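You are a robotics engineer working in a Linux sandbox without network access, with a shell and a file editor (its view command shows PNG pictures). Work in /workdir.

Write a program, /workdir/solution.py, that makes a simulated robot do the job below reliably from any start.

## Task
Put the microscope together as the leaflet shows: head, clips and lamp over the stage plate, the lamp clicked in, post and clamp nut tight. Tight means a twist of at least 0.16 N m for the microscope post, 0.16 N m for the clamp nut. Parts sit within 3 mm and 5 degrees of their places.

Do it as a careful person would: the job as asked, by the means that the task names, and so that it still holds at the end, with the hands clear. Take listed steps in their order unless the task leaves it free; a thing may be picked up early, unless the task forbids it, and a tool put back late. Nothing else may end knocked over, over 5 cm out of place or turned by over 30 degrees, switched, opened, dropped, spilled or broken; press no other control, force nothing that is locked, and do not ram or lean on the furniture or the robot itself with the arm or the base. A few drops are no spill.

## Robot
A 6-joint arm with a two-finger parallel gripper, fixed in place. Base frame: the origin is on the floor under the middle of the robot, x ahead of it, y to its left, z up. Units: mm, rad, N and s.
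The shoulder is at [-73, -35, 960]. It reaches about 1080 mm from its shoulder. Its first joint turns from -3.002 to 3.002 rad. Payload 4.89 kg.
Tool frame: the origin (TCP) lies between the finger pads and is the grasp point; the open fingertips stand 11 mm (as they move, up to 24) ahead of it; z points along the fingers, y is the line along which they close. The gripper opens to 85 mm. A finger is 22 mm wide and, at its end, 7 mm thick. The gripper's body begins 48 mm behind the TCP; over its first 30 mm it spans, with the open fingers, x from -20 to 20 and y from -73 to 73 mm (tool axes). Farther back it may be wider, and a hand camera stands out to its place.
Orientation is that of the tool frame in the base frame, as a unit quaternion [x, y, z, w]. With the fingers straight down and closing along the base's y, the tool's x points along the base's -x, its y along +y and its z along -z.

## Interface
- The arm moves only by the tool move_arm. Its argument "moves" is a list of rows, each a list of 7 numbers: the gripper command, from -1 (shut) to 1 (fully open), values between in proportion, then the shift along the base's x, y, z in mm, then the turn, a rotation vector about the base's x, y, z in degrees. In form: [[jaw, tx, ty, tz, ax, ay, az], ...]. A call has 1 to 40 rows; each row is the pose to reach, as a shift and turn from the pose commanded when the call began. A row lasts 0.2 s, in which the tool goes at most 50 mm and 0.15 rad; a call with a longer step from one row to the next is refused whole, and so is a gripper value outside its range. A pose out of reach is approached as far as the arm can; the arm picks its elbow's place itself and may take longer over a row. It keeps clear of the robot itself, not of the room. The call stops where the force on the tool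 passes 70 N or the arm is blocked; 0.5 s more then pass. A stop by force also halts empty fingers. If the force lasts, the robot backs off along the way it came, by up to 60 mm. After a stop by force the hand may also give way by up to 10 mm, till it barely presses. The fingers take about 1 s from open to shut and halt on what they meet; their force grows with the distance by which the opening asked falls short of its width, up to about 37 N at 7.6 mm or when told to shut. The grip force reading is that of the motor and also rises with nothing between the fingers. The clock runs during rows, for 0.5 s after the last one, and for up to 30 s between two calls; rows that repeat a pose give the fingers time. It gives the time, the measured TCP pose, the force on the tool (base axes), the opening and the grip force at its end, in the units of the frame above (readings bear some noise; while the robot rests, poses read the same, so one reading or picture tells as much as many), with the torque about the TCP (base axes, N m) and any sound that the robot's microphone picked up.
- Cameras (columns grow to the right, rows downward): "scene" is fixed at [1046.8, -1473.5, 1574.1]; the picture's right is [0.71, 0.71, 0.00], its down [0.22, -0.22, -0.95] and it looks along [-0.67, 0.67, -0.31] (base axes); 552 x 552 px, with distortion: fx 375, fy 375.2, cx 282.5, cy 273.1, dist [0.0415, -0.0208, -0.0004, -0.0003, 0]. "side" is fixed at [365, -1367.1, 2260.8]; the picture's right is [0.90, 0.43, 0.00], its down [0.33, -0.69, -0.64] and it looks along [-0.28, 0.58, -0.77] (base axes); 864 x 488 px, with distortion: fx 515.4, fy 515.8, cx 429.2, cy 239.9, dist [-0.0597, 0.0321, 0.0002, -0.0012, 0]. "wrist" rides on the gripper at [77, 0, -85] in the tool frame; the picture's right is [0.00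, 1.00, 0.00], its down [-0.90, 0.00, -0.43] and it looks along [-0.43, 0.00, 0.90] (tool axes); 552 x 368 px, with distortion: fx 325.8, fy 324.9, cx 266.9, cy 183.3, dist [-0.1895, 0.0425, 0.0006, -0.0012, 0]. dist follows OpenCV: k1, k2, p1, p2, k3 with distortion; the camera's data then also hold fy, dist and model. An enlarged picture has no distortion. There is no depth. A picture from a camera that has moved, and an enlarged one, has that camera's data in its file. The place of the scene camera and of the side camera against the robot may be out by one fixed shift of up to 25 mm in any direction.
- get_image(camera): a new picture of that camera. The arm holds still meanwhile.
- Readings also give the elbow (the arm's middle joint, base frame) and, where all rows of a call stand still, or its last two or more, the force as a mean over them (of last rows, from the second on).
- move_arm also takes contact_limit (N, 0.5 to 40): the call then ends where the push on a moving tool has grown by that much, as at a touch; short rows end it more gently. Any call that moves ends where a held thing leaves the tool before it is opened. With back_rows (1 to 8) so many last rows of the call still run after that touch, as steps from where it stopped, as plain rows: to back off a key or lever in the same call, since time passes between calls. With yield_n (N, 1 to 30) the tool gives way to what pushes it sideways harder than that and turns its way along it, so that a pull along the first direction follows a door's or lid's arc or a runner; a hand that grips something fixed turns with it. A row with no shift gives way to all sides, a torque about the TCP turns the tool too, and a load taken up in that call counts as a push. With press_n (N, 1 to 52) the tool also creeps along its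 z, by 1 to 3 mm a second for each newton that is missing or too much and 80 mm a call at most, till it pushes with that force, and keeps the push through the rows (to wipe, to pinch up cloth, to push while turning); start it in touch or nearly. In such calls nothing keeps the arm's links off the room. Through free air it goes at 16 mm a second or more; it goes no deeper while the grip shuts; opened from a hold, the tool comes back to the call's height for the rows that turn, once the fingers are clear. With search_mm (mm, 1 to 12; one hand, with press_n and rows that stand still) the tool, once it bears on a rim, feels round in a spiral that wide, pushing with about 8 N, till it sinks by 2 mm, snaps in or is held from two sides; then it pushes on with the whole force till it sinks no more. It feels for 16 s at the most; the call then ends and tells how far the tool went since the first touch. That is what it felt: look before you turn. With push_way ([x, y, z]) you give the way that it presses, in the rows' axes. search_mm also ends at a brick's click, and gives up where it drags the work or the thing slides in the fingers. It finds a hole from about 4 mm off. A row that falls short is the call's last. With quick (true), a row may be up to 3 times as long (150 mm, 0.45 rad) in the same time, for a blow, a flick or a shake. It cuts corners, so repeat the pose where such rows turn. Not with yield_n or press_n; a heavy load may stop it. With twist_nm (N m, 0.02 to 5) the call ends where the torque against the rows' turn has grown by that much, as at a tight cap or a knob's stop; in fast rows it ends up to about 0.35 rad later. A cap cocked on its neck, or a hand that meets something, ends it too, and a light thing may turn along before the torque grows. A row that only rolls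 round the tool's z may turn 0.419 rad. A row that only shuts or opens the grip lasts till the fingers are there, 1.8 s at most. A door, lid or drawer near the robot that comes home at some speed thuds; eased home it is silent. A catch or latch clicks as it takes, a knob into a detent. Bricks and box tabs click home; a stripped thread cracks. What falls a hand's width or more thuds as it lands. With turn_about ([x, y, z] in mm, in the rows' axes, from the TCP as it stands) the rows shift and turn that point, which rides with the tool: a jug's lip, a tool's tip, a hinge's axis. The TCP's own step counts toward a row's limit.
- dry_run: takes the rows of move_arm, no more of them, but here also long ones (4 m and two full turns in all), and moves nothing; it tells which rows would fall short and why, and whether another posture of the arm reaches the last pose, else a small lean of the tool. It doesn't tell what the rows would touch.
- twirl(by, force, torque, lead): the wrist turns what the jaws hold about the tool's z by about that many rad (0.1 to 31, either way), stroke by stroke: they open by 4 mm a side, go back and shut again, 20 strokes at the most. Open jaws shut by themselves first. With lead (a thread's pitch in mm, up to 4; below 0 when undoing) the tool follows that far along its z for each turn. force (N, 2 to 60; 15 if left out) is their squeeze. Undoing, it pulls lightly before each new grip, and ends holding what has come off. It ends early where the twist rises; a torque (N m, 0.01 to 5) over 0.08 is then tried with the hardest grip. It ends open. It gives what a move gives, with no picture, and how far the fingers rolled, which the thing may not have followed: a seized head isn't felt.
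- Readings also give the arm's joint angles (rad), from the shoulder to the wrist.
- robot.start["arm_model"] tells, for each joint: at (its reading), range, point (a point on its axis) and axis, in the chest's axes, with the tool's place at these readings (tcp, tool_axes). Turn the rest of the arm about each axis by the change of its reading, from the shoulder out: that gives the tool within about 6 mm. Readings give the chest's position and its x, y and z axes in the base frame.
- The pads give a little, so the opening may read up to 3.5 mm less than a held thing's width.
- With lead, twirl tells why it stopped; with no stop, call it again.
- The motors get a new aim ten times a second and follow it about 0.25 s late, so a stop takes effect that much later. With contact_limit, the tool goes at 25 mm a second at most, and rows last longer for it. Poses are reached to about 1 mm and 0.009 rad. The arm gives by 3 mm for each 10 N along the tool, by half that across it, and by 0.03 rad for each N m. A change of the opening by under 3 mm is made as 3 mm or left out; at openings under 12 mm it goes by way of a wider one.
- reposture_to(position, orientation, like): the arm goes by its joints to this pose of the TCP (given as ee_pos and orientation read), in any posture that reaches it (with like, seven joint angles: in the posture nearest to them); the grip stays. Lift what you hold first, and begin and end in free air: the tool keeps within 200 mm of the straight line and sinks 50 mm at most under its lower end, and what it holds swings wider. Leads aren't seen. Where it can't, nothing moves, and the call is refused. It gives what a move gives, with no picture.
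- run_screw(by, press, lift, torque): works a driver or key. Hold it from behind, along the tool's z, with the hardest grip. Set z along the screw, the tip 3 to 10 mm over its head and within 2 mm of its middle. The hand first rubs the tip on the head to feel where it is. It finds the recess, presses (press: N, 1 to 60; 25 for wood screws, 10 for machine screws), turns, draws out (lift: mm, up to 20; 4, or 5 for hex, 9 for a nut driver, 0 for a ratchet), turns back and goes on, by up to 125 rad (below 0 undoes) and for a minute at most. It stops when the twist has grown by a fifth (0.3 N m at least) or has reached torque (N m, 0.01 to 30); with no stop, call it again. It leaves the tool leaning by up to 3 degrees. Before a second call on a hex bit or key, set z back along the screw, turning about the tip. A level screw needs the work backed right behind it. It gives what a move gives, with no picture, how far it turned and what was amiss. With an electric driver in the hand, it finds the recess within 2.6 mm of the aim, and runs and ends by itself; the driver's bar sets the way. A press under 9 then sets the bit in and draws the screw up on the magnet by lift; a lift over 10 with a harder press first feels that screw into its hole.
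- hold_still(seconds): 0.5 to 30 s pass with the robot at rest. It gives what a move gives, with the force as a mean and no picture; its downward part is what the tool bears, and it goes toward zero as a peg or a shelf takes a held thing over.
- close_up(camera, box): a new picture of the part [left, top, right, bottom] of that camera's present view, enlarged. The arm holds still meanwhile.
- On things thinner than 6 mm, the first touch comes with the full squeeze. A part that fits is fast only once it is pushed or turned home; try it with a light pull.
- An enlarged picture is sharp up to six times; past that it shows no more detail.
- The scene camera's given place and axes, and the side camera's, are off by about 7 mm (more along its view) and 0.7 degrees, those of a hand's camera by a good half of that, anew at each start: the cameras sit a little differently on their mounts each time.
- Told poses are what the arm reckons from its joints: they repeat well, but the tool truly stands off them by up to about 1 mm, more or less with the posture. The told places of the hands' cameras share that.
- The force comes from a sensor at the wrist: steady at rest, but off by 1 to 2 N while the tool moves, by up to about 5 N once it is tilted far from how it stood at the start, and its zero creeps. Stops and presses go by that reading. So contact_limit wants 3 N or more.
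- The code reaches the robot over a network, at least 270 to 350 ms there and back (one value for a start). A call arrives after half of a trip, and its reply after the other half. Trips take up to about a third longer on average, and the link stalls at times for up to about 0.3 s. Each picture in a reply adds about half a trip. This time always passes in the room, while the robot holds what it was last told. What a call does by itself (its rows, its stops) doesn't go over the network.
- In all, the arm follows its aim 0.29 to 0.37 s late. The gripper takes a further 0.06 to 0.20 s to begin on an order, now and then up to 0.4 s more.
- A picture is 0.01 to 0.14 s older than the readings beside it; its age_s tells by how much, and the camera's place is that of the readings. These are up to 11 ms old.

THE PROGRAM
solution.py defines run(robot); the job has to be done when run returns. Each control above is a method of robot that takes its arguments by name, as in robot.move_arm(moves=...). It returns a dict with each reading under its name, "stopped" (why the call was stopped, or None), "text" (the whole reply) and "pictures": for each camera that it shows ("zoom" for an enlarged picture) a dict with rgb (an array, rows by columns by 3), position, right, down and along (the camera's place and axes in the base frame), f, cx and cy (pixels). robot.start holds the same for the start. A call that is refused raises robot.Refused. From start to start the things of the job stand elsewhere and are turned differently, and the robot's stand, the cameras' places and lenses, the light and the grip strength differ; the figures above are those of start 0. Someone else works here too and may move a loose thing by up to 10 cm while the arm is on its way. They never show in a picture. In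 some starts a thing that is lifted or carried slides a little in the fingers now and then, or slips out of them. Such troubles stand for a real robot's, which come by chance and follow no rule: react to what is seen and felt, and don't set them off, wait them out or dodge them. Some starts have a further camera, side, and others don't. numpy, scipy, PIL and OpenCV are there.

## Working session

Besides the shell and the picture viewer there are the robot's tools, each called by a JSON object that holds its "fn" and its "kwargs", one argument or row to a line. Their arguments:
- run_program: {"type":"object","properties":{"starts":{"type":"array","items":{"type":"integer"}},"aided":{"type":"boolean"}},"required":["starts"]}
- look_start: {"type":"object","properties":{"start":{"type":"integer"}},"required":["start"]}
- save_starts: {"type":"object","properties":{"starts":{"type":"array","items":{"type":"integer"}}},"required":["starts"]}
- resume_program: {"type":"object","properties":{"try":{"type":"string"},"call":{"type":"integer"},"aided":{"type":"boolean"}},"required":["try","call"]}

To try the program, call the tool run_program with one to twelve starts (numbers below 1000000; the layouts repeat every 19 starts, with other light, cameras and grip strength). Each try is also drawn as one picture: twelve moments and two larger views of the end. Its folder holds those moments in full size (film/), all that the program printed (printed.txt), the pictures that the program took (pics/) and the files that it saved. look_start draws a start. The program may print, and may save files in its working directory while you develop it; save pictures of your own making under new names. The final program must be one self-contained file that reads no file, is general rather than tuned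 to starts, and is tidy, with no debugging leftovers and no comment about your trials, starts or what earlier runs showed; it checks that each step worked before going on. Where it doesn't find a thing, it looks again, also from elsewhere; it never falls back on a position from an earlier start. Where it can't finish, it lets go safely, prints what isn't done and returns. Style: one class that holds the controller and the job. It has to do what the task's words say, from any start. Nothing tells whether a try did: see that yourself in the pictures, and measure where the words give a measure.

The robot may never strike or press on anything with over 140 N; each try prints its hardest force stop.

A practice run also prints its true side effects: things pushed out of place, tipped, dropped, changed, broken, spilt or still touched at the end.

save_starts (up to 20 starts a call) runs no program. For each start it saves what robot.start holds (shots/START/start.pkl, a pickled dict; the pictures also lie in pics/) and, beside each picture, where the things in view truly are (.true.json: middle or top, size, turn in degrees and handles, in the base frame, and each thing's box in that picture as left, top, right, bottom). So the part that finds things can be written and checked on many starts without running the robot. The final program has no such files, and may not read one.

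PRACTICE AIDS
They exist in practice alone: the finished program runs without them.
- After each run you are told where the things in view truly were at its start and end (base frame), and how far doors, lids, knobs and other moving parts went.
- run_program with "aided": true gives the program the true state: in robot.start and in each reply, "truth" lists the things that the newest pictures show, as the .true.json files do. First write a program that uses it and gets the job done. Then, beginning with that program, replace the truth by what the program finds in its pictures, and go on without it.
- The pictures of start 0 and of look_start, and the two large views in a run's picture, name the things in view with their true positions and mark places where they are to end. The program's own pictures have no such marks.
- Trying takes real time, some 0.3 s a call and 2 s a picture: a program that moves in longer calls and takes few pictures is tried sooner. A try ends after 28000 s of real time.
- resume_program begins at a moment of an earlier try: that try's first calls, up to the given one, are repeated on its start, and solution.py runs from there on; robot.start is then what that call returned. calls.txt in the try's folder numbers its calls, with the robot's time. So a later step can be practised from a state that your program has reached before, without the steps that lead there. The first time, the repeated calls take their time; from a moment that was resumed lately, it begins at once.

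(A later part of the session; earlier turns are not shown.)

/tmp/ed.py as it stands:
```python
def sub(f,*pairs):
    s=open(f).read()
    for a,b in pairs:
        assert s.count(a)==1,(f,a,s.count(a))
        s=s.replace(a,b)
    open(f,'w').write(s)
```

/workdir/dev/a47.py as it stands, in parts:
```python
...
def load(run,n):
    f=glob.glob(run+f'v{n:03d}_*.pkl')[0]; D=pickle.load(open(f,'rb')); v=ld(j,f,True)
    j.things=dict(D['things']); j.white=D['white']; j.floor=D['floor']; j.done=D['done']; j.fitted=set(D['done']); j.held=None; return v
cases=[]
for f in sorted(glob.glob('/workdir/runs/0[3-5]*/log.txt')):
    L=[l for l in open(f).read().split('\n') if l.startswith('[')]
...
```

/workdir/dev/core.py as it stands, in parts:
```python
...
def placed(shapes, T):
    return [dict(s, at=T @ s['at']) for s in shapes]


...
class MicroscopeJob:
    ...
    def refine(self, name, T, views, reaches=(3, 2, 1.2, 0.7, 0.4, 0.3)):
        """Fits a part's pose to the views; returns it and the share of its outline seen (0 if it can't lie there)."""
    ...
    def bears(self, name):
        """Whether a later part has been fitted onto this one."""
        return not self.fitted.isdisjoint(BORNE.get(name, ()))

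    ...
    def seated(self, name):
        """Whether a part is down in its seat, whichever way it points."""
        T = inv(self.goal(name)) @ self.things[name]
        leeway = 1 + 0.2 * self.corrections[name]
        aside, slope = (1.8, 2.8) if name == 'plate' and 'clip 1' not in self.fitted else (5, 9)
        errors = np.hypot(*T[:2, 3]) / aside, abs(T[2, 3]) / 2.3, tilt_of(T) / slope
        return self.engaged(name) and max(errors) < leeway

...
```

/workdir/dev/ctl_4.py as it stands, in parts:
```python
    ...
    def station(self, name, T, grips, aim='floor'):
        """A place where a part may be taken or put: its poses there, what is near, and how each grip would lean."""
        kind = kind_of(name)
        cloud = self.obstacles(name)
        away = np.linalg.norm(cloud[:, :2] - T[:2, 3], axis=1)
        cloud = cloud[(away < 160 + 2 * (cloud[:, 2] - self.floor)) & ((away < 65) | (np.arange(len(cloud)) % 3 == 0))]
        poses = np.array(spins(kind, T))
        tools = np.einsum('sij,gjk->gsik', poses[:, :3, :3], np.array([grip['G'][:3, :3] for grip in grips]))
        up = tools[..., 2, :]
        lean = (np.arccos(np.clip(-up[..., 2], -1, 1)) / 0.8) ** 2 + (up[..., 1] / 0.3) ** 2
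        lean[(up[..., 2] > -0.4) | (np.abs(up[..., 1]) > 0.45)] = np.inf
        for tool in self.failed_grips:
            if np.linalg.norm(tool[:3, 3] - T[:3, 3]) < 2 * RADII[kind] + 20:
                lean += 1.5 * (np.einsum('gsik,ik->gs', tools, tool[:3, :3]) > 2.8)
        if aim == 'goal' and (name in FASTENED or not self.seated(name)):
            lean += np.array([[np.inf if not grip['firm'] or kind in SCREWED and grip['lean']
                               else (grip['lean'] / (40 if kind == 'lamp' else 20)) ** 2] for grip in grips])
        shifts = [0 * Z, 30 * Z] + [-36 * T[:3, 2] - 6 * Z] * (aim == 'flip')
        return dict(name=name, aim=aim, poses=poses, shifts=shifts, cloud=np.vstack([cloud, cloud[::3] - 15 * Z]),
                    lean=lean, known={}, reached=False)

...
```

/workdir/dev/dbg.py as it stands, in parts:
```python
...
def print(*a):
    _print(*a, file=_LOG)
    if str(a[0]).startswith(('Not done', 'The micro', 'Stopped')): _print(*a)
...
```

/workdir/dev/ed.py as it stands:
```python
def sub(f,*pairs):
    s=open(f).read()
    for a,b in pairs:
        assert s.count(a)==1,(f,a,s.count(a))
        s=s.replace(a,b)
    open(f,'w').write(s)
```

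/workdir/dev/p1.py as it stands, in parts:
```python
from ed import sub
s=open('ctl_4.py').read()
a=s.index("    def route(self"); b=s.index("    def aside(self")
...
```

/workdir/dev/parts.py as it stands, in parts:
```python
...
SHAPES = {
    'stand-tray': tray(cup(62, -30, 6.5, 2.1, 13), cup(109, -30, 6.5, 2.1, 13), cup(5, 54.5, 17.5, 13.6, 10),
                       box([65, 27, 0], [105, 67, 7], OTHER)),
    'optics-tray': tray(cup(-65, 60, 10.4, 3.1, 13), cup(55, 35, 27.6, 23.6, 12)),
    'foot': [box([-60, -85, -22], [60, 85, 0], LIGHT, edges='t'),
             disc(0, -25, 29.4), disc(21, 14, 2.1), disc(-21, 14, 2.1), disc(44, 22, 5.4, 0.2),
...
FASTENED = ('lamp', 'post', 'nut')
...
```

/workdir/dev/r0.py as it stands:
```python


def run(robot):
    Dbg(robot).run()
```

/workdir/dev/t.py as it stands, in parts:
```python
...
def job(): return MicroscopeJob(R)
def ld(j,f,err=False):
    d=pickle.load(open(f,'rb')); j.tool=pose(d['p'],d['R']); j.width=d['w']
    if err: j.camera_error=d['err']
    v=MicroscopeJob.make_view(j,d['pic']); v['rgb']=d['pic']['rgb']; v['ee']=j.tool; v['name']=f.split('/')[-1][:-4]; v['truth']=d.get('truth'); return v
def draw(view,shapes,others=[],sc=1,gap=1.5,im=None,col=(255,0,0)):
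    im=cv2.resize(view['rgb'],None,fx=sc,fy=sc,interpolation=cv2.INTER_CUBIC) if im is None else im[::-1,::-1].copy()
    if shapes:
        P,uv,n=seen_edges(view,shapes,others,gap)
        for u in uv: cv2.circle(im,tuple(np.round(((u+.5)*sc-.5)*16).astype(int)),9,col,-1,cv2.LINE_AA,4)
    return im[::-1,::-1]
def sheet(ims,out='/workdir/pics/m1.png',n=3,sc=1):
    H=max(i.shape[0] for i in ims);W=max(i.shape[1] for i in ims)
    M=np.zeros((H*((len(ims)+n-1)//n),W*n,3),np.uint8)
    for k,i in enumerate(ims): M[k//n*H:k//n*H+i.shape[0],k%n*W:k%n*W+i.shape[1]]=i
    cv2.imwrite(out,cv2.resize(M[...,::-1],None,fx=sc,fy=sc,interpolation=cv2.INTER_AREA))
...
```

```bash
cd /workdir/dev; cat > /tmp/e2.py <<'EOF'
from ed import sub
sub('ctl_4.py',
("""        if aim == 'goal' and (name in FASTENED or not self.seated(name)):
""",
"""        if aim == 'goal' and (name in FASTENED or not (self.seated(name) or self.bears(name))):
"""))
EOF
PYTHONPATH=. python3 /tmp/e2.py; sh mk.sh dbg.py r0.py; grep "measure " /workdir/runs/05*/log.txt /workdir/runs/04*/log.txt | grep -v GOAL | awk '{v=($4 ~ /^[12]$/)?$5:$4; if (v>=0.48 && v<0.66) print}' | sed 's#/workdir/runs/##' | cut -c1-150; cat mk.sh
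```

```text
050_start213/log.txt:[108] measure lamp 0.64 [-0.2 -0.4 -0. ] [ 0.5 -0.4  1.1] at [448.1 458.3 752.8] tilt 90
053_start213/log.txt:[551] measure head 0.65 [-4.2  0.2  0.2] [ 0.6  0.3 -2. ] at [341.  605.9 889. ] tilt 2
054_start213/log.txt:[457] measure head 0.64 [ 7.1  1.3 -0.1] [0.2 0.3 4.7] at [339.6 606.9 889.2] tilt 1
056_start224/log.txt:[136] measure lamp 0.63 [0.3 0.6 0.2] [ 0.7  1.2 -2. ] at [355.  387.2 752. ] tilt 90
056_start224/log.txt:[159] measure lamp 0.51 [-0.4  0.1  0.2] [-0.  -0.8  1.9] at [ 81.5 647.3 752. ] tilt 91
056_start225/log.txt:[173] measure clip 2 0.48 [ 1.3 16.2 10.7] [14.  89.3  3. ] at [742.9 187.1 745.8] tilt 90
056_start225/log.txt:[219] measure clip 2 0.50 [ -6.5 -40.1  -8.4] [-129.4    1.7 -121. ] at [727.8 140.4 745.2] tilt 90
056_start225/log.txt:[284] measure clip 2 0.51 [ 2.9 31.3 11.5] [12.7 91.7  2.1] at [737.9 174.7 748.3] tilt 90
056_start225/log.txt:[301] measure clip 2 0.49 [-2.1 -0.5  0.5] [0.2 0.2 0.4] at [738.5 175.  746.3] tilt 90
056_start225/log.txt:[315] measure clip 2 0.50 [-0.6 -0.   0.2] [0.1 0.2 0.5] at [738.7 175.  745.9] tilt 90
056_start225/log.txt:[329] measure clip 2 0.49 [ 0.1 -0.1  0. ] [-0.   0.2 -0.1] at [738.8 175.  745.9] tilt 90
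056_start227/log.txt:[110] measure lamp 0.62 [ 0.9  0.3 -0.4] [ 1.  -2.   2.3] at [440.9 471.5 752.6] tilt 91
056_start227/log.txt:[127] measure lamp 0.54 [0.2 0.1 0.1] [ 0.3 -1.4  1.1] at [112.1 677.6 752.7] tilt 91
056_start228/log.txt:[110] measure lamp 0.64 [ 1.4  0.2 -0.4] [ 1.1 -0.6 -0.9] at [420.6 542.2 752.4] tilt 90
056_start229/log.txt:[108] measure lamp 0.52 [1.4 0.5 0.5] [ 1.4 -4.3  4. ] at [444.8 542.2 752.3] tilt 90
056_start229/log.txt:[125] measure lamp 0.54 [3.1 1.5 1.2] [ 1.6 -1.7  2. ] at [ 85.5 719.5 753.2] tilt 92
056_start229/log.txt:[172] measure lamp 0.50 [0.9 0.1 1. ] [-0.7 -1.8  2.9] at [ 85.7 718.7 752.7] tilt 92
056_start231/log.txt:[116] measure lamp 0.61 [-0.5  0.1 -0.4] [ 1.  -1.4  1.2] at [484.3 436.5 751.7] tilt 90
056_start231/log.txt:[133] measure lamp 0.58 [0.9 0.2 0.4] [-0.  -0.3  0.6] at [187.4 623.2 752.7] tilt 90
056_start233/log.txt:[119] measure lamp 0.59 [4.7 2.3 1.2] [ 3.5 -4.8  0.1] at [429.9 528.1 751.9] tilt 90
056_start233/log.txt:[136] measure lamp 0.61 [-0.5  0.2 -0.1] [ 0.5 -0.  -0.3] at [412.9 506.1 751.6] tilt 90
056_start234/log.txt:[110] measure lamp 0.65 [ 0.5  0.4 -0.4] [ 1.3 -0.8 -0.5] at [483.9  -5.7 752.4] tilt 90
041_start114/log.txt:[110] measure lamp 0.63 [ 0.   0.5 -0.4] [ 2.5 -0.5 -0.7] at [420.5 541.8 752.5] tilt 90
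041_start122/log.txt:[108] measure lamp 0.55 [ 1.6  0.4 -0.1] [ 1.  -1.8  3.7] at [450.5 446.  753.1] tilt 90
041_start122/log.txt:[131] measure lamp 0.51 [ 0.1  0.1 -0.1] [ 0.5 -0.9  1.2] at [154.9 647.5 753.1] tilt 91
041_start136/log.txt:[114] measure lamp 0.52 [1.5 0.6 0.3] [ 1.2 -1.5 -0.2] at [485.2 437.4 752. ] tilt 90
041_start136/log.txt:[137] measure lamp 0.49 [ 0.4  0.4 -0.2] [-0.3 -0.3  2.2] at [187.  625.3 752.9] tilt 90
041_start136/log.txt:[417] measure eyepiece 1 0.60 [-1.4  4.2 -0.2] [3.  0.1 0.5] at [513.  360.6 760. ] tilt 91
041_start136/log.txt:[478] measure eyepiece 2 0.65 [-6.4 -9.6 15.1] [ 84.9 -38.8 -38. ] at [453.6 329.9 759. ] tilt 91
041_start137/log.txt:[141] measure lamp 0.64 [ 0.3  0.6 -0.1] [ 0.9 -1.2 -0. ] at [448.5 459.1 751.5] tilt 90
041_start138/log.txt:[108] measure lamp 0.55 [0.3 0.7 0.4] [ 1.3 -1.4  0.5] at [429.3 528.4 751.8] tilt 90
041_start138/log.txt:[131] measure lamp 0.54 [ 0.4 -0.2 -0.5] [ 0.4 -0.1 -1.1] at [412.5 507.5 752. ] tilt 90
041_start151/log.txt:[108] measure lamp 0.57 [1.3 0.4 0.1] [ 1.1 -2.3  2.7] at [441.1 471.  752.1] tilt 91
041_start151/log.txt:[125] measure lamp 0.52 [0.9 0.1 0.8] [ 0.3 -0.7  1.7] at [113.5 676.  752.4] tilt 91
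041_start158/log.txt:[131] measure lamp 0.57 [ 0.1  0.5 -0.1] [ 1.2 -2.1  2.3] at [484.   -4.5 751.4] tilt 90
041_start77/log.txt:[138] measure lamp 0.62 [5.2 3.1 1.8] [ 4.1 -4.5 -3.6] at [444.5 543.1 752.7] tilt 90
041_start77/log.txt:[155] measure lamp 0.52 [ 0.4 -0.2 -0.4] [-0.  -0.5  1.2] at [ 85.7 719.9 752.8] tilt 91
042_start125/log.txt:[122] measure clip 1 0.61 [ -8.3 -18.9  -0.4] [-2.3 15.4 82.1] at [223.8 676.5 767.4] tilt 107
042_start125/log.txt:[205] measure clip 2 0.63 [1.1 0.1 0.4] [ 0.8  0.1 -1.5] at [205.  697.3 745.9] tilt 88
042_start125/log.txt:[220] measure clip 2 0.64 [0.3 0.8 0.1] [-0.5 -0.2  0.9] at [205.5 698.  746.5] tilt 88
042_start125/log.txt:[250] measure clip 2 0.65 [-0.9  1.6 -0.3] [-0.3  0.   0.8] at [208.2 700.1 745.5] tilt 88
042_start125/log.txt:[265] measure clip 2 0.63 [0.1 0.2 6. ] [  11.3 -106.3  130.4] at [207.2 731.6 750.9] tilt 91
042_start57/log.txt:[89] measure clip 1 0.53 [4.  0.2 0.6] [  5.6 -12.2   7.8] at [167.1 840.3 755.4] tilt 104
042_start57/log.txt:[97] measure clip 1 0.59 [ 0.4 -0.3 -0.1] [ 0.1  0.6 -0.9] at [167.3 840.4 755.7] tilt 103
042_start57/log.txt:[105] measure clip 1 0.60 [ 0.1  0.2 -0.2] [ 0.   0.4 -0. ] at [167.  840.5 755.8] tilt 103
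042_start57/log.txt:[113] measure clip 1 0.57 [-0.4  0.   0.2] [ 0.  -0.3  0.1] at [167.1 840.5 755.4] tilt 103
042_start57/log.txt:[168] measure lamp 0.65 [1.2 0.3 0.4] [ 1.3  1.  -1.7] at [421.2 542.1 753. ] tilt 90
042_start57/log.txt:[342] measure lamp 0.53 [ 52.1 -16.   -2.6] [ 115.8   14.5 -109.1] at [254.5 643.5 751.7] tilt 92
042_start57/log.txt:[356] measure lamp 0.49 [-10.  -44.1  52.4] [ -5.7 148.3  68.2] at [271.7 629.9 751.7] tilt 98
042_start57/log.txt:[1001] measure eyepiece 1 0.61 [0.7 1.8 0.9] [-0.7 -4.4 -0. ] at [423.8 595.3 760. ] tilt 92
042_start59/log.txt:[266] measure clip 2 0.60 [ 1.8 -7.   4.8] [-75.   26.4  11.8] at [181.5 558.8 754.4] tilt 84
042_start63/log.txt:[176] measure clip 2 0.65 [ 0.4 -1.1  1.4] [  9.    4.6 -14.7] at [504.4 507.4 756.1] tilt 98
042_start63/log.txt:[192] measure clip 2 0.63 [-1.5  0.   0.2] [-0.1 -0.4 -0.7] at [504.3 507.3 755.6] tilt 99
042_start63/log.txt:[210] measure lamp 0.64 [-0.6 -0.6 -0. ] [ 0.2  2.  -1.6] at [484.   -4.9 752.4] tilt 90
042_start63/log.txt:[493] measure arm 0.60 [ 0.4 -0.  -1.8] [-1.6 -0.  -0.3] at [559.8 405.4 763. ] tilt 174
042_start63/log.txt:[501] measure arm 0.61 [-0.8  0.3  1.6] [1.  0.5 0.5] at [560.  405.2 762.3] tilt 175
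042_start63/log.txt:[509] measure arm 0.63 [ 0.4  0.1 -1.8] [-0.9 -0.8  0. ] at [560.2 405.5 763.4] tilt 174
042_start63/log.txt:[517] measure arm 0.62 [-0.1  0.   1. ] [ 0.5  0.8 -0.2] at [560.1 405.4 762.7] tilt 175
042_start65/log.txt:[240] measure lamp 0.61 [-0.3  0.7 -0.2] [ 1.4 -1.   0.7] at [450.9 446.2 752.6] tilt 91
042_start65/log.txt:[263] measure lamp 0.63 [-22.4   5.5  -3. ] [39.9 10.8 -0.1] at [265.2 554.2 750.9] tilt 86
042_start65/log.txt:[271] measure lamp 0.60 [ 0.3 -0.3  0.8] [-0.1 -1.   0.1] at [265.9 553.7 750.8] tilt 87
042_start65/log.txt:[279] measure lamp 0.60 [0.8 2.9 5.9] [   5.6   43.1 -163.2] at [262.8 540.7 750.5] tilt 92
042_start67/log.txt:[61] measure plate 0.59 [ 1.2 -0.2 13.9] [ 20.8  10.1 130.2] at [263.9 708.5 760.3] tilt 18
042_start67/log.txt:[72] measure plate 0.61 [ 0.1  0.2 -0.3] [-0.1 -0.3 -0.2] at [264.2 708.4 760.1] tilt 19
042_start67/log.txt:[142] measure clip 1 0.62 [0.6 0.3 0.1] [ 0.9  6.4 -4.1] at [207.4 706.8 750. ] tilt 91
042_start67/log.txt:[207] measure clip 2 0.58 [ 2.6 -0.1  2.7] [ 6.3  8.7 -2.3] at [338.9 659.4 770.9] tilt 102
042_start67/log.txt:[221] measure clip 2 0.50 [1.2 0.5 0.4] [ 0.4  0.6 -0.8] at [338.5 660.3 770.7] tilt 101
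042_start67/log.txt:[235] measure clip 2 0.60 [ 1.5 -0.1  0.9] [ 0.9 -8.5 -2.8] at [337.9 660.6 770.8] tilt 103
042_start67/log.txt:[245] measure lamp 0.59 [ 1.5  0.3 -0.3] [ 0.9  0.4 -2.9] at [512.3 542.3 753.4] tilt 90
042_start67/log.txt:[268] measure lamp 0.55 [-0.4  0.2  0. ] [ 0.8 -0.1  0.8] at [498.7 517.5 752.8] tilt 90
042_start67/log.txt:[285] measure lamp 0.59 [-2.6  1.   0.5] [ 1.   0.7 -3. ] at [159.6 710.5 754.1] tilt 91
042_start67/log.txt:[307] measure lamp 0.54 [-1.5  0.3 -0.1] [-0.2  1.8 -3.5] at [165.6 712.2 754. ] tilt 90
043_start125/log.txt:[283] measure clip 2 0.50 [-3.1 19.2 -8.7] [-3.5 15.3  8.5] at [-131.9  725.2  747.9] tilt 104
043_start125/log.txt:[870] measure nut 0.62 [-11.6   1.   19.1] [ 97.5 105.3  32.5] at [311.2 613.6 754.4] tilt 139
043_start57/log.txt:[147] measure clip 1 0.63 [-1.5 -0.3 -1.1] [-1.  -1.  -0.2] at [484.6 578.8 750.3] tilt 89
043_start57/log.txt:[640] measure lamp 0.65 [ 1.2  0.3 -0.1] [ 2.1 -0.8 -1.4] at [421.3 541.9 752.9] tilt 89
043_start57/log.txt:[717] measure lamp 0.61 [ 0.1 -0.1  0.7] [-0.4  0.1 -0.1] at [450.4 558.8 752.4] tilt 90
043_start59/log.txt:[106] measure clip 1 0.61 [-4.7 -1.6  1.1] [-0.1 10.7  1.7] at [475.9 343.2 750.1] tilt 101
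043_start59/log.txt:[165] measure clip 1 0.56 [-1.   0.4 -0.4] [-0.7 11.1  1.2] at [249.3 656.  749.8] tilt 103
043_start59/log.txt:[193] measure clip 1 0.59 [-2.2 -3.8  3.6] [  0.7 -20.3  -1.5] at [243.9 656.7 749.5] tilt 83
043_start59/log.txt:[210] measure clip 1 0.63 [-0.8 -0.2  0. ] [0.9 1.2 2.2] at [244.  657.1 749.6] tilt 84
043_start59/log.txt:[244] measure clip 1 0.62 [-0.8 -0.2  0.3] [-0.2  0.3 -0.7] at [243.4 656.9 750.8] tilt 84
043_start59/log.txt:[303] measure clip 2 0.60 [-2.5 -1.1  7.7] [ -3.2 159.2   1.4] at [245.3 643.7 750.3] tilt 107
043_start59/log.txt:[322] measure clip 2 0.57 [ 0.1  0.2 -0.2] [ 0.   0.4 -0. ] at [245.2 644.  750.4] tilt 106
043_start59/log.txt:[341] measure clip 2 0.57 [ 0.1 -0.2  0.1] [ 0.   0.2 -0. ] at [245.3 643.8 750.5] tilt 106
043_start59/log.txt:[360] measure clip 2 0.60 [ -3.5 -15.5 -10.6] [ -26.   -38.4 -161.4] at [235.6 671.  748.5] tilt 89
043_start59/log.txt:[374] measure clip 2 0.60 [-1.1 -8.5 17.4] [ 20.   39.1 163.1] at [244.9 643.7 750. ] tilt 102
043_start59/log.txt:[393] measure clip 2 0.57 [-0.  -0.2 -0.3] [ 0.  -4.3 -0. ] at [245.2 643.9 749.9] tilt 106
043_start63/log.txt:[115] measure clip 1 0.54 [ 5.  -4.7  5.5] [-1.2 -3.9  0.8] at [528.  332.2 767.7] tilt 109
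043_start63/log.txt:[160] measure clip 1 0.65 [ 4.8 -5.3  6.8] [ 20.7 -17.1  -3.7] at [525.7 333.4 767.8] tilt 108
043_start63/log.txt:[276] measure clip 1 0.64 [-0.8  1.1 -1.3] [-2.3  1.3 -1.5] at [514.7 -70.3 748.7] tilt 89
043_start63/log.txt:[424] measure clip 2 0.63 [ 5.1 -6.1 10.1] [-102.4  -17.   -37. ] at [560.6 388.2 756. ] tilt 99
043_start63/log.txt:[447] measure clip 2 0.63 [-0.5 -0.  -0.7] [-1.4 -0.5  2.4] at [515.2 -70.9 748.4] tilt 90
043_start63/log.txt:[530] measure lamp 0.65 [-0.3 -0.5 -0.3] [-0.1  2.4 -2.3] at [484.1  -4.9 752.4] tilt 90
043_start65/log.txt:[309] measure lamp 0.59 [ 1.8  1.  -0.3] [ 1.5 -1.8  2.6] at [450.8 446.4 752.4] tilt 91
043_start65/log.txt:[672] measure nut 0.65 [-3.2  0.2  0.8] [ 0.2 -1.3 -0. ] at [101.7 738.  758.6] tilt 91
043_start67/log.txt:[487] measure lamp 0.59 [ 0.9  0.5 -0.3] [ 1.1 -1.9  1.5] at [512.4 542.4 753.2] tilt 91
043_start67/log.txt:[516] measure lamp 0.60 [ 0.2  0.2 -0.5] [ 1.6 -1.5  0.4] at [501.7 514.8 752.8] tilt 90
043_start67/log.txt:[539] measure lamp 0.60 [ 2.3 -0.3  0.4] [-0.5  0.3  0.8] at [158.9 710.4 753. ] tilt 90
043_start67/log.txt:[646] measure post 0.49 [ 0.9 -3.1 32.2] [-3.3 -1.4 -0.1] at [248.6 831.6 758.8] tilt 86
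044_start200/log.txt:[134] measure lamp 0.63 [-0.6  1.   0.1] [ 0.9  2.6 -2.7] at [512.8 542.1 752.7] tilt 91
044_start201/log.txt:[150] measure lamp 0.59 [1.  0.5 0.3] [ 0.8 -0.2  0.2] at [362.7 526.3 752.2] tilt 90
044_start201/log.txt:[175] measure lamp 0.61 [ 0.2  0.  -0.2] [ 0.1 -0.2  0.2] at [362.6 526.6 752.4] tilt 90
044_start201/log.txt:[192] measure lamp 0.56 [-0.3 -0.4  0.5] [-0.1  0.3  1.2] at [340.3 513.3 752.8] tilt 90
044_start202/log.txt:[109] measure lamp 0.65 [ 0.8  0.3 -0.1] [ 1.6 -2.5 -0.3] at [514.5 416.7 751.9] tilt 90
044_start202/log.txt:[126] measure lamp 0.57 [ 0.9 -0.2 -0.5] [-0.6  0.3 -2.9] at [ 82.3 648.8 751.8] tilt 90
044_start203/log.txt:[108] measure lamp 0.60 [ 0.5 -0.3 -0. ] [ 0.6 -0.6  1.1] at [439.8 445.7 752.8] tilt 90
044_start203/log.txt:[125] measure lamp 0.54 [0.7 0.1 0.3] [ 0.3 -0.4  1.1] at [133.5 623.2 753.4] tilt 91
044_start204/log.txt:[108] measure lamp 0.54 [ 1.3 -0.1 -0.5] [ 1.6 -2.5  1.9] at [486.6 374.4 752.5] tilt 91
044_start205/log.txt:[148] measure lamp 0.55 [0.3 0.1 0.8] [-0.  -0.4  2. ] at [ 80.1 646.  751.4] tilt 91
044_start206/log.txt:[108] measure lamp 0.56 [ 0.3 -0.5 -0.2] [ 0.6 -0.1 -1.2] at [646.3 107.7 753. ] tilt 87
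044_start206/log.txt:[133] measure lamp 0.59 [ 0.9 -0.2 -0.1] [-0.3 -0.2 -0.9] at [646.2 107.8 753.5] tilt 87
044_start206/log.txt:[150] measure lamp 0.61 [-0.7  0.2 -0.4] [ 0.2 -0.   2.2] at [636.2 102.8 752.6] tilt 90
044_start208/log.txt:[127] measure lamp 0.55 [-0.2 -0.  -0.1] [ 0.3 -1.   0.8] at [112.9 677.4 751.7] tilt 91
044_start209/log.txt:[108] measure lamp 0.65 [-0.3 -0.1 -0.2] [ 0.5  2.5 -2.4] at [420.4 541.7 752.5] tilt 90
044_start210/log.txt:[113] measure lamp 0.60 [ 0.3  0.7 -0.5] [ 1.6 -0.6 -0.5] at [445.3 542.3 751.6] tilt 90
044_start210/log.txt:[136] measure lamp 0.54 [ 0.4  0.1 -0.2] [ 0.1 -0.9  1.4] at [ 86.7 720.4 751.4] tilt 91
044_start211/log.txt:[214] measure post 0.65 [ 2.6 13.7  2.9] [ 2.5 -0.4 -0.1] at [267.2 703.6 763.7] tilt 93
cd /workdir/dev; cat geo.py parts.py ctl_*.py > core.py; cat core.py "$@" > ../solution.py
```

```bash
cd /workdir/dev; grep "measure lamp" /workdir/runs/0[345]*/log.txt | awk '{if ($4<0.50) print}' | sed 's#/workdir/runs/##' | cut -c1-150; grep "measure lamp" /workdir/runs/0[45]*/log.txt | grep -v GOAL | awk '{printf "%.2f\n", int($4*20)/20}' | sort | uniq -c; grep "before lamp" /workdir/runs/0[45]*/log.txt | awk '{printf "%.2f\n", int($4*20)/20}' | sort | uniq -c
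```

```text
041_start136/log.txt:[137] measure lamp 0.49 [ 0.4  0.4 -0.2] [-0.3 -0.3  2.2] at [187.  625.3 752.9] tilt 90
042_start57/log.txt:[216] measure lamp 0.12 GOAL [ 0.6 -6.8  0.5] [-7.9 -2.3  2. ]
042_start57/log.txt:[232] measure lamp 0.42 [-16.5  -2.3  -0.2] [117.9  -7.7 126.1] at [273.4 628.9 755.6] tilt 88
042_start57/log.txt:[248] measure lamp 0.45 [-13.5   6.9  -1.9] [ 98.2 -24.7  99.6] at [272.1 629.5 753.6] tilt 87
042_start57/log.txt:[264] measure lamp 0.38 [-20.7   7.7  -2.8] [14.7 91.9 -4.5] at [271.1 638.8 751.4] tilt 89
042_start57/log.txt:[326] measure lamp 0.11 GOAL [-2.2  2.7  2. ] [2.8 3.4 7.6]
042_start57/log.txt:[356] measure lamp 0.49 [-10.  -44.1  52.4] [ -5.7 148.3  68.2] at [271.7 629.9 751.7] tilt 98
042_start59/log.txt:[304] measure lamp 0.12 GOAL [4.4 1.3 0.2] [-1.7 -4.6 59.8]
042_start59/log.txt:[332] measure lamp 0.13 [-8.3 43.4 10.8] [106.4  27.5  -0.3] at [122.7 448.8 763.4] tilt 107
043_start59/log.txt:[431] measure lamp 0.39 GOAL [  1.2 -22.7   7.5] [   4.9   94.  -152.1]
043_start59/log.txt:[447] measure lamp 0.34 [-1.7  1.2 -1.3] [24.5 10.6 87.9] at [361.8 536.  789.5] tilt 68
044_start211/log.txt:[112] measure lamp 0.12 GOAL [ 5.1  1.8 -0.3] [-0.8 -7.9 67.9]
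      1 0.10
      1 0.30
      1 0.35
      1 0.40
      3 0.45
     15 0.50
     18 0.55
     22 0.60
     28 0.65
     11 0.70
      3 0.75
      4 0.80
      7 0.85
      3 0.50
     11 0.55
      6 0.60
      7 0.65
     18 0.70
     47 0.75
     32 0.80
     10 0.85
```

```bash
cd /workdir/dev; cat geo.py
```

```text
"""Assembles a microscope from its parts with a six-joint arm and the camera on its wrist.

Each part is modelled by a few turned shapes and boxes, found by colour, and measured by fitting its outline to
pictures. Grips and regrips are planned round the measured parts; each step is checked by sight and by feel.
"""
import contextlib
import functools
import itertools

import cv2
import numpy as np
from scipy import ndimage
from scipy.spatial import KDTree
from scipy.spatial.transform import Rotation

X, Y, Z = np.eye(3)
OTHER, DARK, LIGHT, CHROME, STRAY_DARK = range(5)  # the colours of shapes, and the classes of pixels


# -------------------------------------------------------------------- poses


def unit(v):
    v = np.asarray(v, float)
    return v / np.linalg.norm(v, axis=-1, keepdims=True)


def rotvec(v):
    return cv2.Rodrigues(np.asarray(v, float))[0]


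def rot(axis, degrees):
    return rotvec(unit(axis) * np.radians(degrees))


def swing(a, b):
    """The least rotation that takes direction a to direction b."""
    a, b = unit(a), unit(b)
    axis = np.cross(a, b)
    if np.linalg.norm(axis) < 1e-9:
        axis = np.cross(a, Y if abs(a[1]) < 0.9 else X)
    return rotvec(unit(axis) * np.arccos(np.clip(a @ b, -1, 1)))


def turn_between(a, b):
    """Rotation vector (base axes) that takes rotation a to rotation b."""
    return Rotation.from_matrix(b[:3, :3] @ a[:3, :3].T).as_rotvec()


def pose(p=(0, 0, 0), R=None):
    T = np.eye(4)
    T[:3, 3] = p
    if R is not None:
        T[:3, :3] = R
    return T


def about(point, degrees):
    """The turn about the upright through point."""
    return pose(point, rot(Z, degrees)) @ pose(-point)


def level(T):
    """T set upright by the least turn."""
    return pose(T[:3, 3], swing(T[:3, 2], Z) @ T[:3, :3])


def tilt_of(T):
    """The angle in degrees between the z of T and the upright."""
    return np.degrees(np.arccos(np.clip(T[2, 2], -1, 1)))


def inv(T):
    return pose(-T[:3, :3].T @ T[:3, 3], T[:3, :3].T)


def apply(T, points):
    return np.asarray(points, float) @ T[:3, :3].T + T[:3, 3]


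# -------------------------------------------------------------------- shapes


def lathe(profile, colour, at=None, rims=(), limbs=()):
    """A turned shape from (radius, height) pairs, running counter-clockwise round the material.

    rims and limbs index the corners and sides whose outlines are sharp enough to measure by."""
    return dict(profile=np.array(profile, float), colour=colour, at=pose() if at is None else at,
                rims=rims, limbs=limbs)


def box(low, high, colour, at=None, edges=''):
    """A box; edges holds 't' for those round its top, 'b' its bottom and 'v' the upright ones."""
    return dict(low=np.array(low, float), high=np.array(high, float), colour=colour,
                at=pose() if at is None else at, edges=edges)


def placed(shapes, T):
    return [dict(s, at=T @ s['at']) for s in shapes]


def circle(r, z, gap):
    a = np.linspace(0, 2 * np.pi, max(12, int(2 * np.pi * r / gap)), endpoint=False)
    return np.c_[r * np.cos(a), r * np.sin(a), np.full(len(a), z)]


def surface(shapes, gap=2.5):
    """Points about gap mm apart all over the shapes."""
    def spaced(a, b):
        return np.linspace(a, b, 2 + int(np.linalg.norm(b - a) / gap))

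    clouds = []
    for s in shapes:
        if 'profile' in s:
            sides = zip(s['profile'], s['profile'][1:])
            points = np.vstack([circle(r, z, gap) for a, b in sides for r, z in spaced(a, b)])
        else:
            points = np.stack(np.meshgrid(*map(spaced, s['low'], s['high'])), axis=-1).reshape(-1, 3)
            points = points[np.any((points == s['low']) | (points == s['high']), axis=1)]
        clouds.append(apply(s['at'], points))
    points = np.vstack(clouds)
    return points[np.unique(np.round(points / (0.4 * gap)), axis=0, return_index=True)[1]]


def cast(shapes, eye, points):
    """First hit of the rays from eye through points: fraction of the way, and colour (-1: none)."""
    best = np.full(len(points), np.inf)
    colour = np.full(len(points), -1)
    with np.errstate(all='ignore'):
        for s in shapes:
            R = s['at'][:3, :3]
            o = (eye - s['at'][:3, 3]) @ R
            d = (points - eye) @ R
            if 'profile' in s:
                (r0, z0), (r1, z1) = s['profile'][:-1].T[:, :, None], s['profile'][1:].T[:, :, None]
                z1 = np.where(z1 == z0, z0 + 0.01, z1)
                k = (r1 - r0) / (z1 - z0)
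                ro = r0 + k * (o[2] - z0)
                a = d[:, 0] ** 2 + d[:, 1] ** 2 - (k * d[:, 2]) ** 2
                b = d[:, :2] @ o[:2] - k * ro * d[:, 2]
                root = np.sqrt(b * b - a * (o[:2] @ o[:2] - ro * ro))
                t = np.stack([(-b - root) / a, (-b + root) / a])
                u = (o[2] + t * d[:, 2] - z0) / (z1 - z0)
                t = np.where((u >= 0) & (u <= 1) & (t > 0), t, np.inf).min(axis=(0, 1))
            else:
                ta, tb = (s['low'] - o) / d, (s['high'] - o) / d
                near, far = np.minimum(ta, tb).max(axis=1), np.maximum(ta, tb).min(axis=1)
                t = np.where((near <= far) & (near > 0), near, np.inf)
            colour[t < best] = s['colour']
            best = np.minimum(best, t)
    return best, colour


def outline(shapes, eye, gap):
    """Points and tangents along the edges and limbs of shapes, about gap mm apart, as seen from eye."""
    points, tangents = [], []

    def line(a, b, T):
        n = max(2, int(np.linalg.norm(b - a) / gap))
        points.append(apply(T, a + np.outer((np.arange(n) + 1) / (n + 1), b - a)))
        tangents.append(np.tile(T[:3, :3] @ unit(b - a), (n, 1)))

    for s in shapes:
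        T = s['at']
        if 'profile' in s:
            o = (eye - T[:3, 3]) @ T[:3, :3]
            for i in s['rims']:
                rim = circle(*s['profile'][i], gap)
                points.append(apply(T, rim))
                tangents.append(unit(np.cross(Z, rim)) @ T[:3, :3].T)
            for i in s['limbs']:
                (r0, z0), (r1, z1) = s['profile'][i:i + 2]
                c = (r0 + (r1 - r0) * (o[2] - z0) / (z1 - z0)) / (np.hypot(o[0], o[1]) + 1e-9)
                if abs(c) < 0.9:
                    for a in np.arctan2(o[1], o[0]) + np.array([1, -1]) * np.arccos(c):
                        e = np.array([np.cos(a), np.sin(a), 0])
                        line(e * r0 + Z * z0, e * r1 + Z * z1, T)
        else:
            (x0, y0, z0), (x1, y1, z1) = s['low'], s['high']
            ring = np.array([[x0, y0, 0], [x1, y0, 0], [x1, y1, 0], [x0, y1, 0], [x0, y0, 0]])
            for a, b in zip(ring, ring[1:]):
                for kind, p, q in (('t', a + Z * z1, b + Z * z1), ('b', a + Z * z0, b + Z * z0),
                                   ('v', a + Z * z0, a + Z * z1)):
                    if kind in s['edges']:
                        line(p, q, T)
    if not points:
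        return np.zeros((0, 3)), np.zeros((0, 3))
    return np.vstack(points), np.vstack(tangents)


# -------------------------------------------------------------------- measuring in pictures


def project(view, points):
    c = (points - view['T'][:3, 3]) @ view['T'][:3, :3]
    return c[..., :2] / np.maximum(c[..., 2:], 1.0) * view['f'] + view['c']


def sample(image, uv):
    """Bilinear values of image at the pixel places uv (rows, columns, 2)."""
    return cv2.remap(image, uv.astype(np.float32), None, cv2.INTER_LINEAR, borderMode=cv2.BORDER_REPLICATE)


def seen_edges(view, shapes, others, gap):
    """The visible outline points of shapes, with their pixels and unit normals in the picture."""
    eye = view['T'][:3, 3]
    points, tangents = outline(shapes, eye, gap)
    uv = project(view, points)
    h, w = view['image'].shape[:2]
    keep = (uv[:, 0] > 4) & (uv[:, 0] < w - 5) & (uv[:, 1] > 4) & (uv[:, 1] < h - 5)
    keep &= (1 - cast(shapes + others, eye, points)[0]) * np.linalg.norm(points - eye, axis=1) < 0.8
    along = unit(project(view, points + 0.2 * tangents) - uv + 1e-9)
    return points[keep], uv[keep], np.c_[-along[:, 1], along[:, 0]][keep]


def edge_offsets(view, uv, normal, reach):
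    """Signed distance in pixels to the nearest clear edge along each normal, and its strength."""
    steps = np.arange(-np.ceil(reach) - 2, np.ceil(reach) + 2.1, 0.5)
    across = uv[:, None] + steps[None, :, None] * normal[:, None]
    side = np.c_[normal[:, 1], -normal[:, 0]][:, None] * 1.5
    values = sum(sample(view['image'], across + k * side) for k in (-1, 0, 1)) / 3
    slope = np.linalg.norm(values[:, 4:] - values[:, :-4], axis=2) / 2
    steps = steps[3:-3]
    left, mid, right = slope[:, :-2], slope[:, 1:-1], slope[:, 2:]
    merit = ((mid >= left) & (mid > right)) * np.sqrt(np.minimum(mid, 25)) * np.exp(-(steps / reach) ** 2)
    rows, i = np.arange(len(uv)), merit.argmax(axis=1)
    left, mid, right = left[rows, i], mid[rows, i], right[rows, i]
    fine = np.clip(0.5 * (left - right) / (left - 2 * mid + right - 1e-6), -0.5, 0.5)
    return steps[i] + 0.5 * fine, mid * (merit[rows, i] > 0)


def fit(shapes, T, views, others=(), reaches=(2.5, 1.6, 1.0, 0.6, 0.4, 0.3), slack=(5, 5, 5, 5, 5, 5),
        axes=np.eye(3), pivot=(0, 0, 0), wobble=0.3, camera=None):
    """Refines the pose T till the outlines of shapes lie on the edges in the views.

    slack is how far T may be off, in mm along and degrees about axes; wobble how far each view's
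    place may be. With camera (the mount's error so far) that is refined too. Returns the pose,
    the share of the outline that found an edge, the mount's error, and each view's own shift."""
    prior = np.r_[slack[:3], np.radians(slack[3:]), [10, 10, 15], np.radians([1, 1, 1]), [wobble] * 3 * len(views)]
    prior = 1 / prior ** 2
    total, support = np.zeros(len(prior)), 0.0
    for reach in reaches:
        centre, rows, offsets, weights, scales = apply(T, pivot), [], [], [], []
        for i, view in enumerate(views):
            at = view['T'] if camera is None else view['told'] @ camera
            view = dict(view, T=pose(total[12 + 3 * i:15 + 3 * i]) @ at)
            px = view['f'] / np.linalg.norm(centre - at[:3, 3])
            hidden = list(others) + view.get('hand', [])
            points, uv, normal = seen_edges(view, placed(shapes, T), hidden, max(0.7, 3 / px))
            if len(points) < 5:
                continue
            offset, strength = edge_offsets(view, uv, normal, max(1.6, reach * px))
            c = apply(inv(view['T']), points)
            slope = np.c_[normal, -np.sum(normal * c[:, :2], axis=1) / c[:, 2]] * view['f'] / c[:, 2:]
            world = slope @ at[:3, :3].T
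            row = np.zeros((len(points), len(prior)))
            row[:, :6] = np.c_[world @ axes, np.cross(points - centre, world) @ axes]
            if camera is not None:
                row[:, 6:12] = -np.c_[slope, np.cross(c, slope)]
            row[:, 12 + 3 * i:15 + 3 * i] = -world
            rows.append(row)
            offsets.append(offset)
            weights.append(np.clip((strength - 1.2) / 4, 0, 1))
            scales.append(np.tile([max(0.6, 0.4 * reach * px), max(1.0, 0.25 * px)], (len(points), 1)))
        if not rows:
            return T, 0.0, camera, total[12:].reshape(-1, 3)
        J, offset, weight, scale = np.vstack(rows), np.concatenate(offsets), np.concatenate(weights), np.vstack(scales)
        step = np.zeros(len(prior))
        for _ in range(6):
            w = weight / (1 + ((offset - J @ step) / scale[:, 0]) ** 2) ** 2 / scale[:, 0] ** 2 / 3
            step = np.linalg.solve((J.T * w) @ J + np.diag(prior), (J.T * w) @ offset - prior * total)
        total += step
        support = float(np.mean(weight * (np.abs(offset - J @ step) < scale[:, 1])))
        T = pose(centre + axes @ step[:3], rotvec(axes @ step[3:6])) @ pose(-centre) @ T
        if camera is not None:
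            camera = camera @ pose(step[6:9], rotvec(step[9:12]))
    return T, support, camera, total[12:].reshape(-1, 3)


def from_above(view, image, height, low, high, cell):
    """The image laid onto a level plane; rows run along y and columns along x."""
    x, y = np.meshgrid(np.arange(low[0], high[0], cell), np.arange(low[1], high[1], cell))
    uv = project(view, np.dstack([x, y, np.full(x.shape, height)]))
    return cv2.remap(image, uv.astype(np.float32), None, cv2.INTER_LINEAR)


def probes(shapes, count=50):
    """Three groups of (x, y, z, colour) rows: points on top of, all over and just beside the shapes."""
    cloud, eye = surface(shapes), 1e4 * Z
    x, y = np.meshgrid(*(np.arange(cloud[:, i].min() - 6, cloud[:, i].max() + 6) for i in (0, 1)))
    share, colour = (a.reshape(x.shape) for a in cast(shapes, eye, np.c_[x.ravel(), y.ravel(), 0 * x.ravel()]))
    distance, nearest = ndimage.distance_transform_edt(colour < 0, return_indices=True)
    plain = STRAY_DARK if np.all(colour <= DARK) else CHROME
    table = np.dstack([x, y, 1e4 * (1 - share[tuple(nearest)]), np.where(colour < 0, plain, colour)])
    top, beside = table[ndimage.binary_erosion(colour > OTHER)], table[(distance > 3) & (distance < 5)]
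    matt = [s for s in shapes if s['colour'] in (DARK, LIGHT)]
    body = np.pad(surface(matt), ((0, 0), (0, 1)), constant_values=OTHER) if matt else top
    return [rows[np.random.default_rng(0).permutation(len(rows))[:count]] for rows in (top, body, beside)]


def sweep(views, shapes, rests, area, size, cell=2.0):
    """Scored poses on the level area of this size at which the colours in the views suit the shapes."""
    pad = int(80 / cell)
    columns, rows = (int(length / cell) for length in size)
    x, y = np.meshgrid(*(cell * (np.arange(-pad, n + pad) - n / 2) for n in (columns, rows)))

    @functools.cache
    def layer(colour, storey):
        points = apply(area, np.dstack([x, y, np.full(x.shape, 3.0 * storey)]))
        seen = np.array([sample(v['classes'][colour], project(v, points)) for v in views])
        return np.where(np.isfinite(seen).sum(axis=0) > 1, np.fmin.reduce(seen), 0)

    def match(group, R):
        shifts = np.round(group[:, :3] @ R.T / [cell, cell, 3]).astype(int) + [pad, pad, 0]
        return sum(layer(colour, storey)[j:j + rows, i:i + columns]
                   for (i, j, storey), colour in zip(shifts, group[:, 3])) / len(group)

    found = []
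    for k, rest in enumerate(rests):
        top, body, beside = probes(placed(shapes, rest))
        for R in (rot(Z, yaw) for yaw in range(0, 360, 6)):
            score = np.sqrt(match(top, R)) * match(body, R) * (1 - 0.65 * match(beside, R))
            for j, i in np.argwhere((score > 0.36) & (score == ndimage.maximum_filter(score, 9))):
                place = [x[j + pad, i + pad], y[j + pad, i + pad], 0]
                found.append((float(score[j, i]) * (0.9 if k else 1.0), area @ pose(place, R) @ rest))
    return found


# -------------------------------------------------------------------- the kit


def corners_of(boxes):
    """All corners of boxes given by their low and high ones."""
    return boxes[:, np.array(list(np.ndindex(2, 2, 2))), np.arange(3)].reshape(-1, 3)
```

```bash
cd /workdir/dev; cat vw.py; ls /workdir/runs/041_start136/v13*; cat > a48.py <<'EOF'
from t import *
import sys
ims=[]
for run,n in (('041_start136',137),('056_start224',159),('056_start229',172)):
    j=job()
    fs=sorted([f for f in glob.glob(f'/workdir/runs/{run}/v*.pkl') if n-9<=int(f.split('/v')[-1][:3])<=n])
    fs=fs[-5:][:2] if len(fs)>=5 else fs[-2:]
    d=pickle.load(open(fs[-1],'rb')); j.things=d['things']; j.floor=d['floor']; j.white=d['white']
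    vs=[ld(j,f,True) for f in fs]
    T,s=j.refine('lamp',j.things['lamp'],vs); T,s=j.refine('lamp',T,vs); print(run,fs,s)
    for v in vs:
        im=draw(v,placed(SHAPES['lamp'],T),gap=1.5); ims+= [v['rgb'][::-1,::-1],im]
sheet(ims,n=4,sc=0.8)
EOF
python3 a48.py
```

```text
from t import *
import sys
j=job(); ims=[]
d=sys.argv[1]; ov=sys.argv[2]=='1'
for a in sys.argv[3:]:
  for f in sorted(glob.glob(f'/workdir/runs/{d}/v{a}*.pkl')):
    D=pickle.load(open(f,'rb')); v=ld(j,f,True); th=dict(D['things'])
    if D['held']: th[D['held']]=j.tool@D['grasp']
    sh=[s for k,T in th.items() for s in placed(SHAPES[kind_of(k)],T)]
    ims.append(lab(draw(v,sh if ov else None,v['hand'],gap=2),v['name']))
sheet(ims,n=3 if len(ims)!=4 else 2,sc=1 if len(ims)<10 else 0.8)
/workdir/runs/041_start136/v131_lamp.pkl
/workdir/runs/041_start136/v133_lamp.pkl
/workdir/runs/041_start136/v135_lamp.pkl
/workdir/runs/041_start136/v137_lamp.pkl
041_start136 ['/workdir/runs/041_start136/v129_lamp.pkl', '/workdir/runs/041_start136/v131_lamp.pkl'] 0.507184624671936
056_start224 ['/workdir/runs/056_start224/v151_lamp.pkl', '/workdir/runs/056_start224/v153_lamp.pkl'] 0.4963958263397217
056_start229 ['/workdir/runs/056_start229/v164_lamp.pkl', '/workdir/runs/056_start229/v166_lamp.pkl'] 0.5011680126190186
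```

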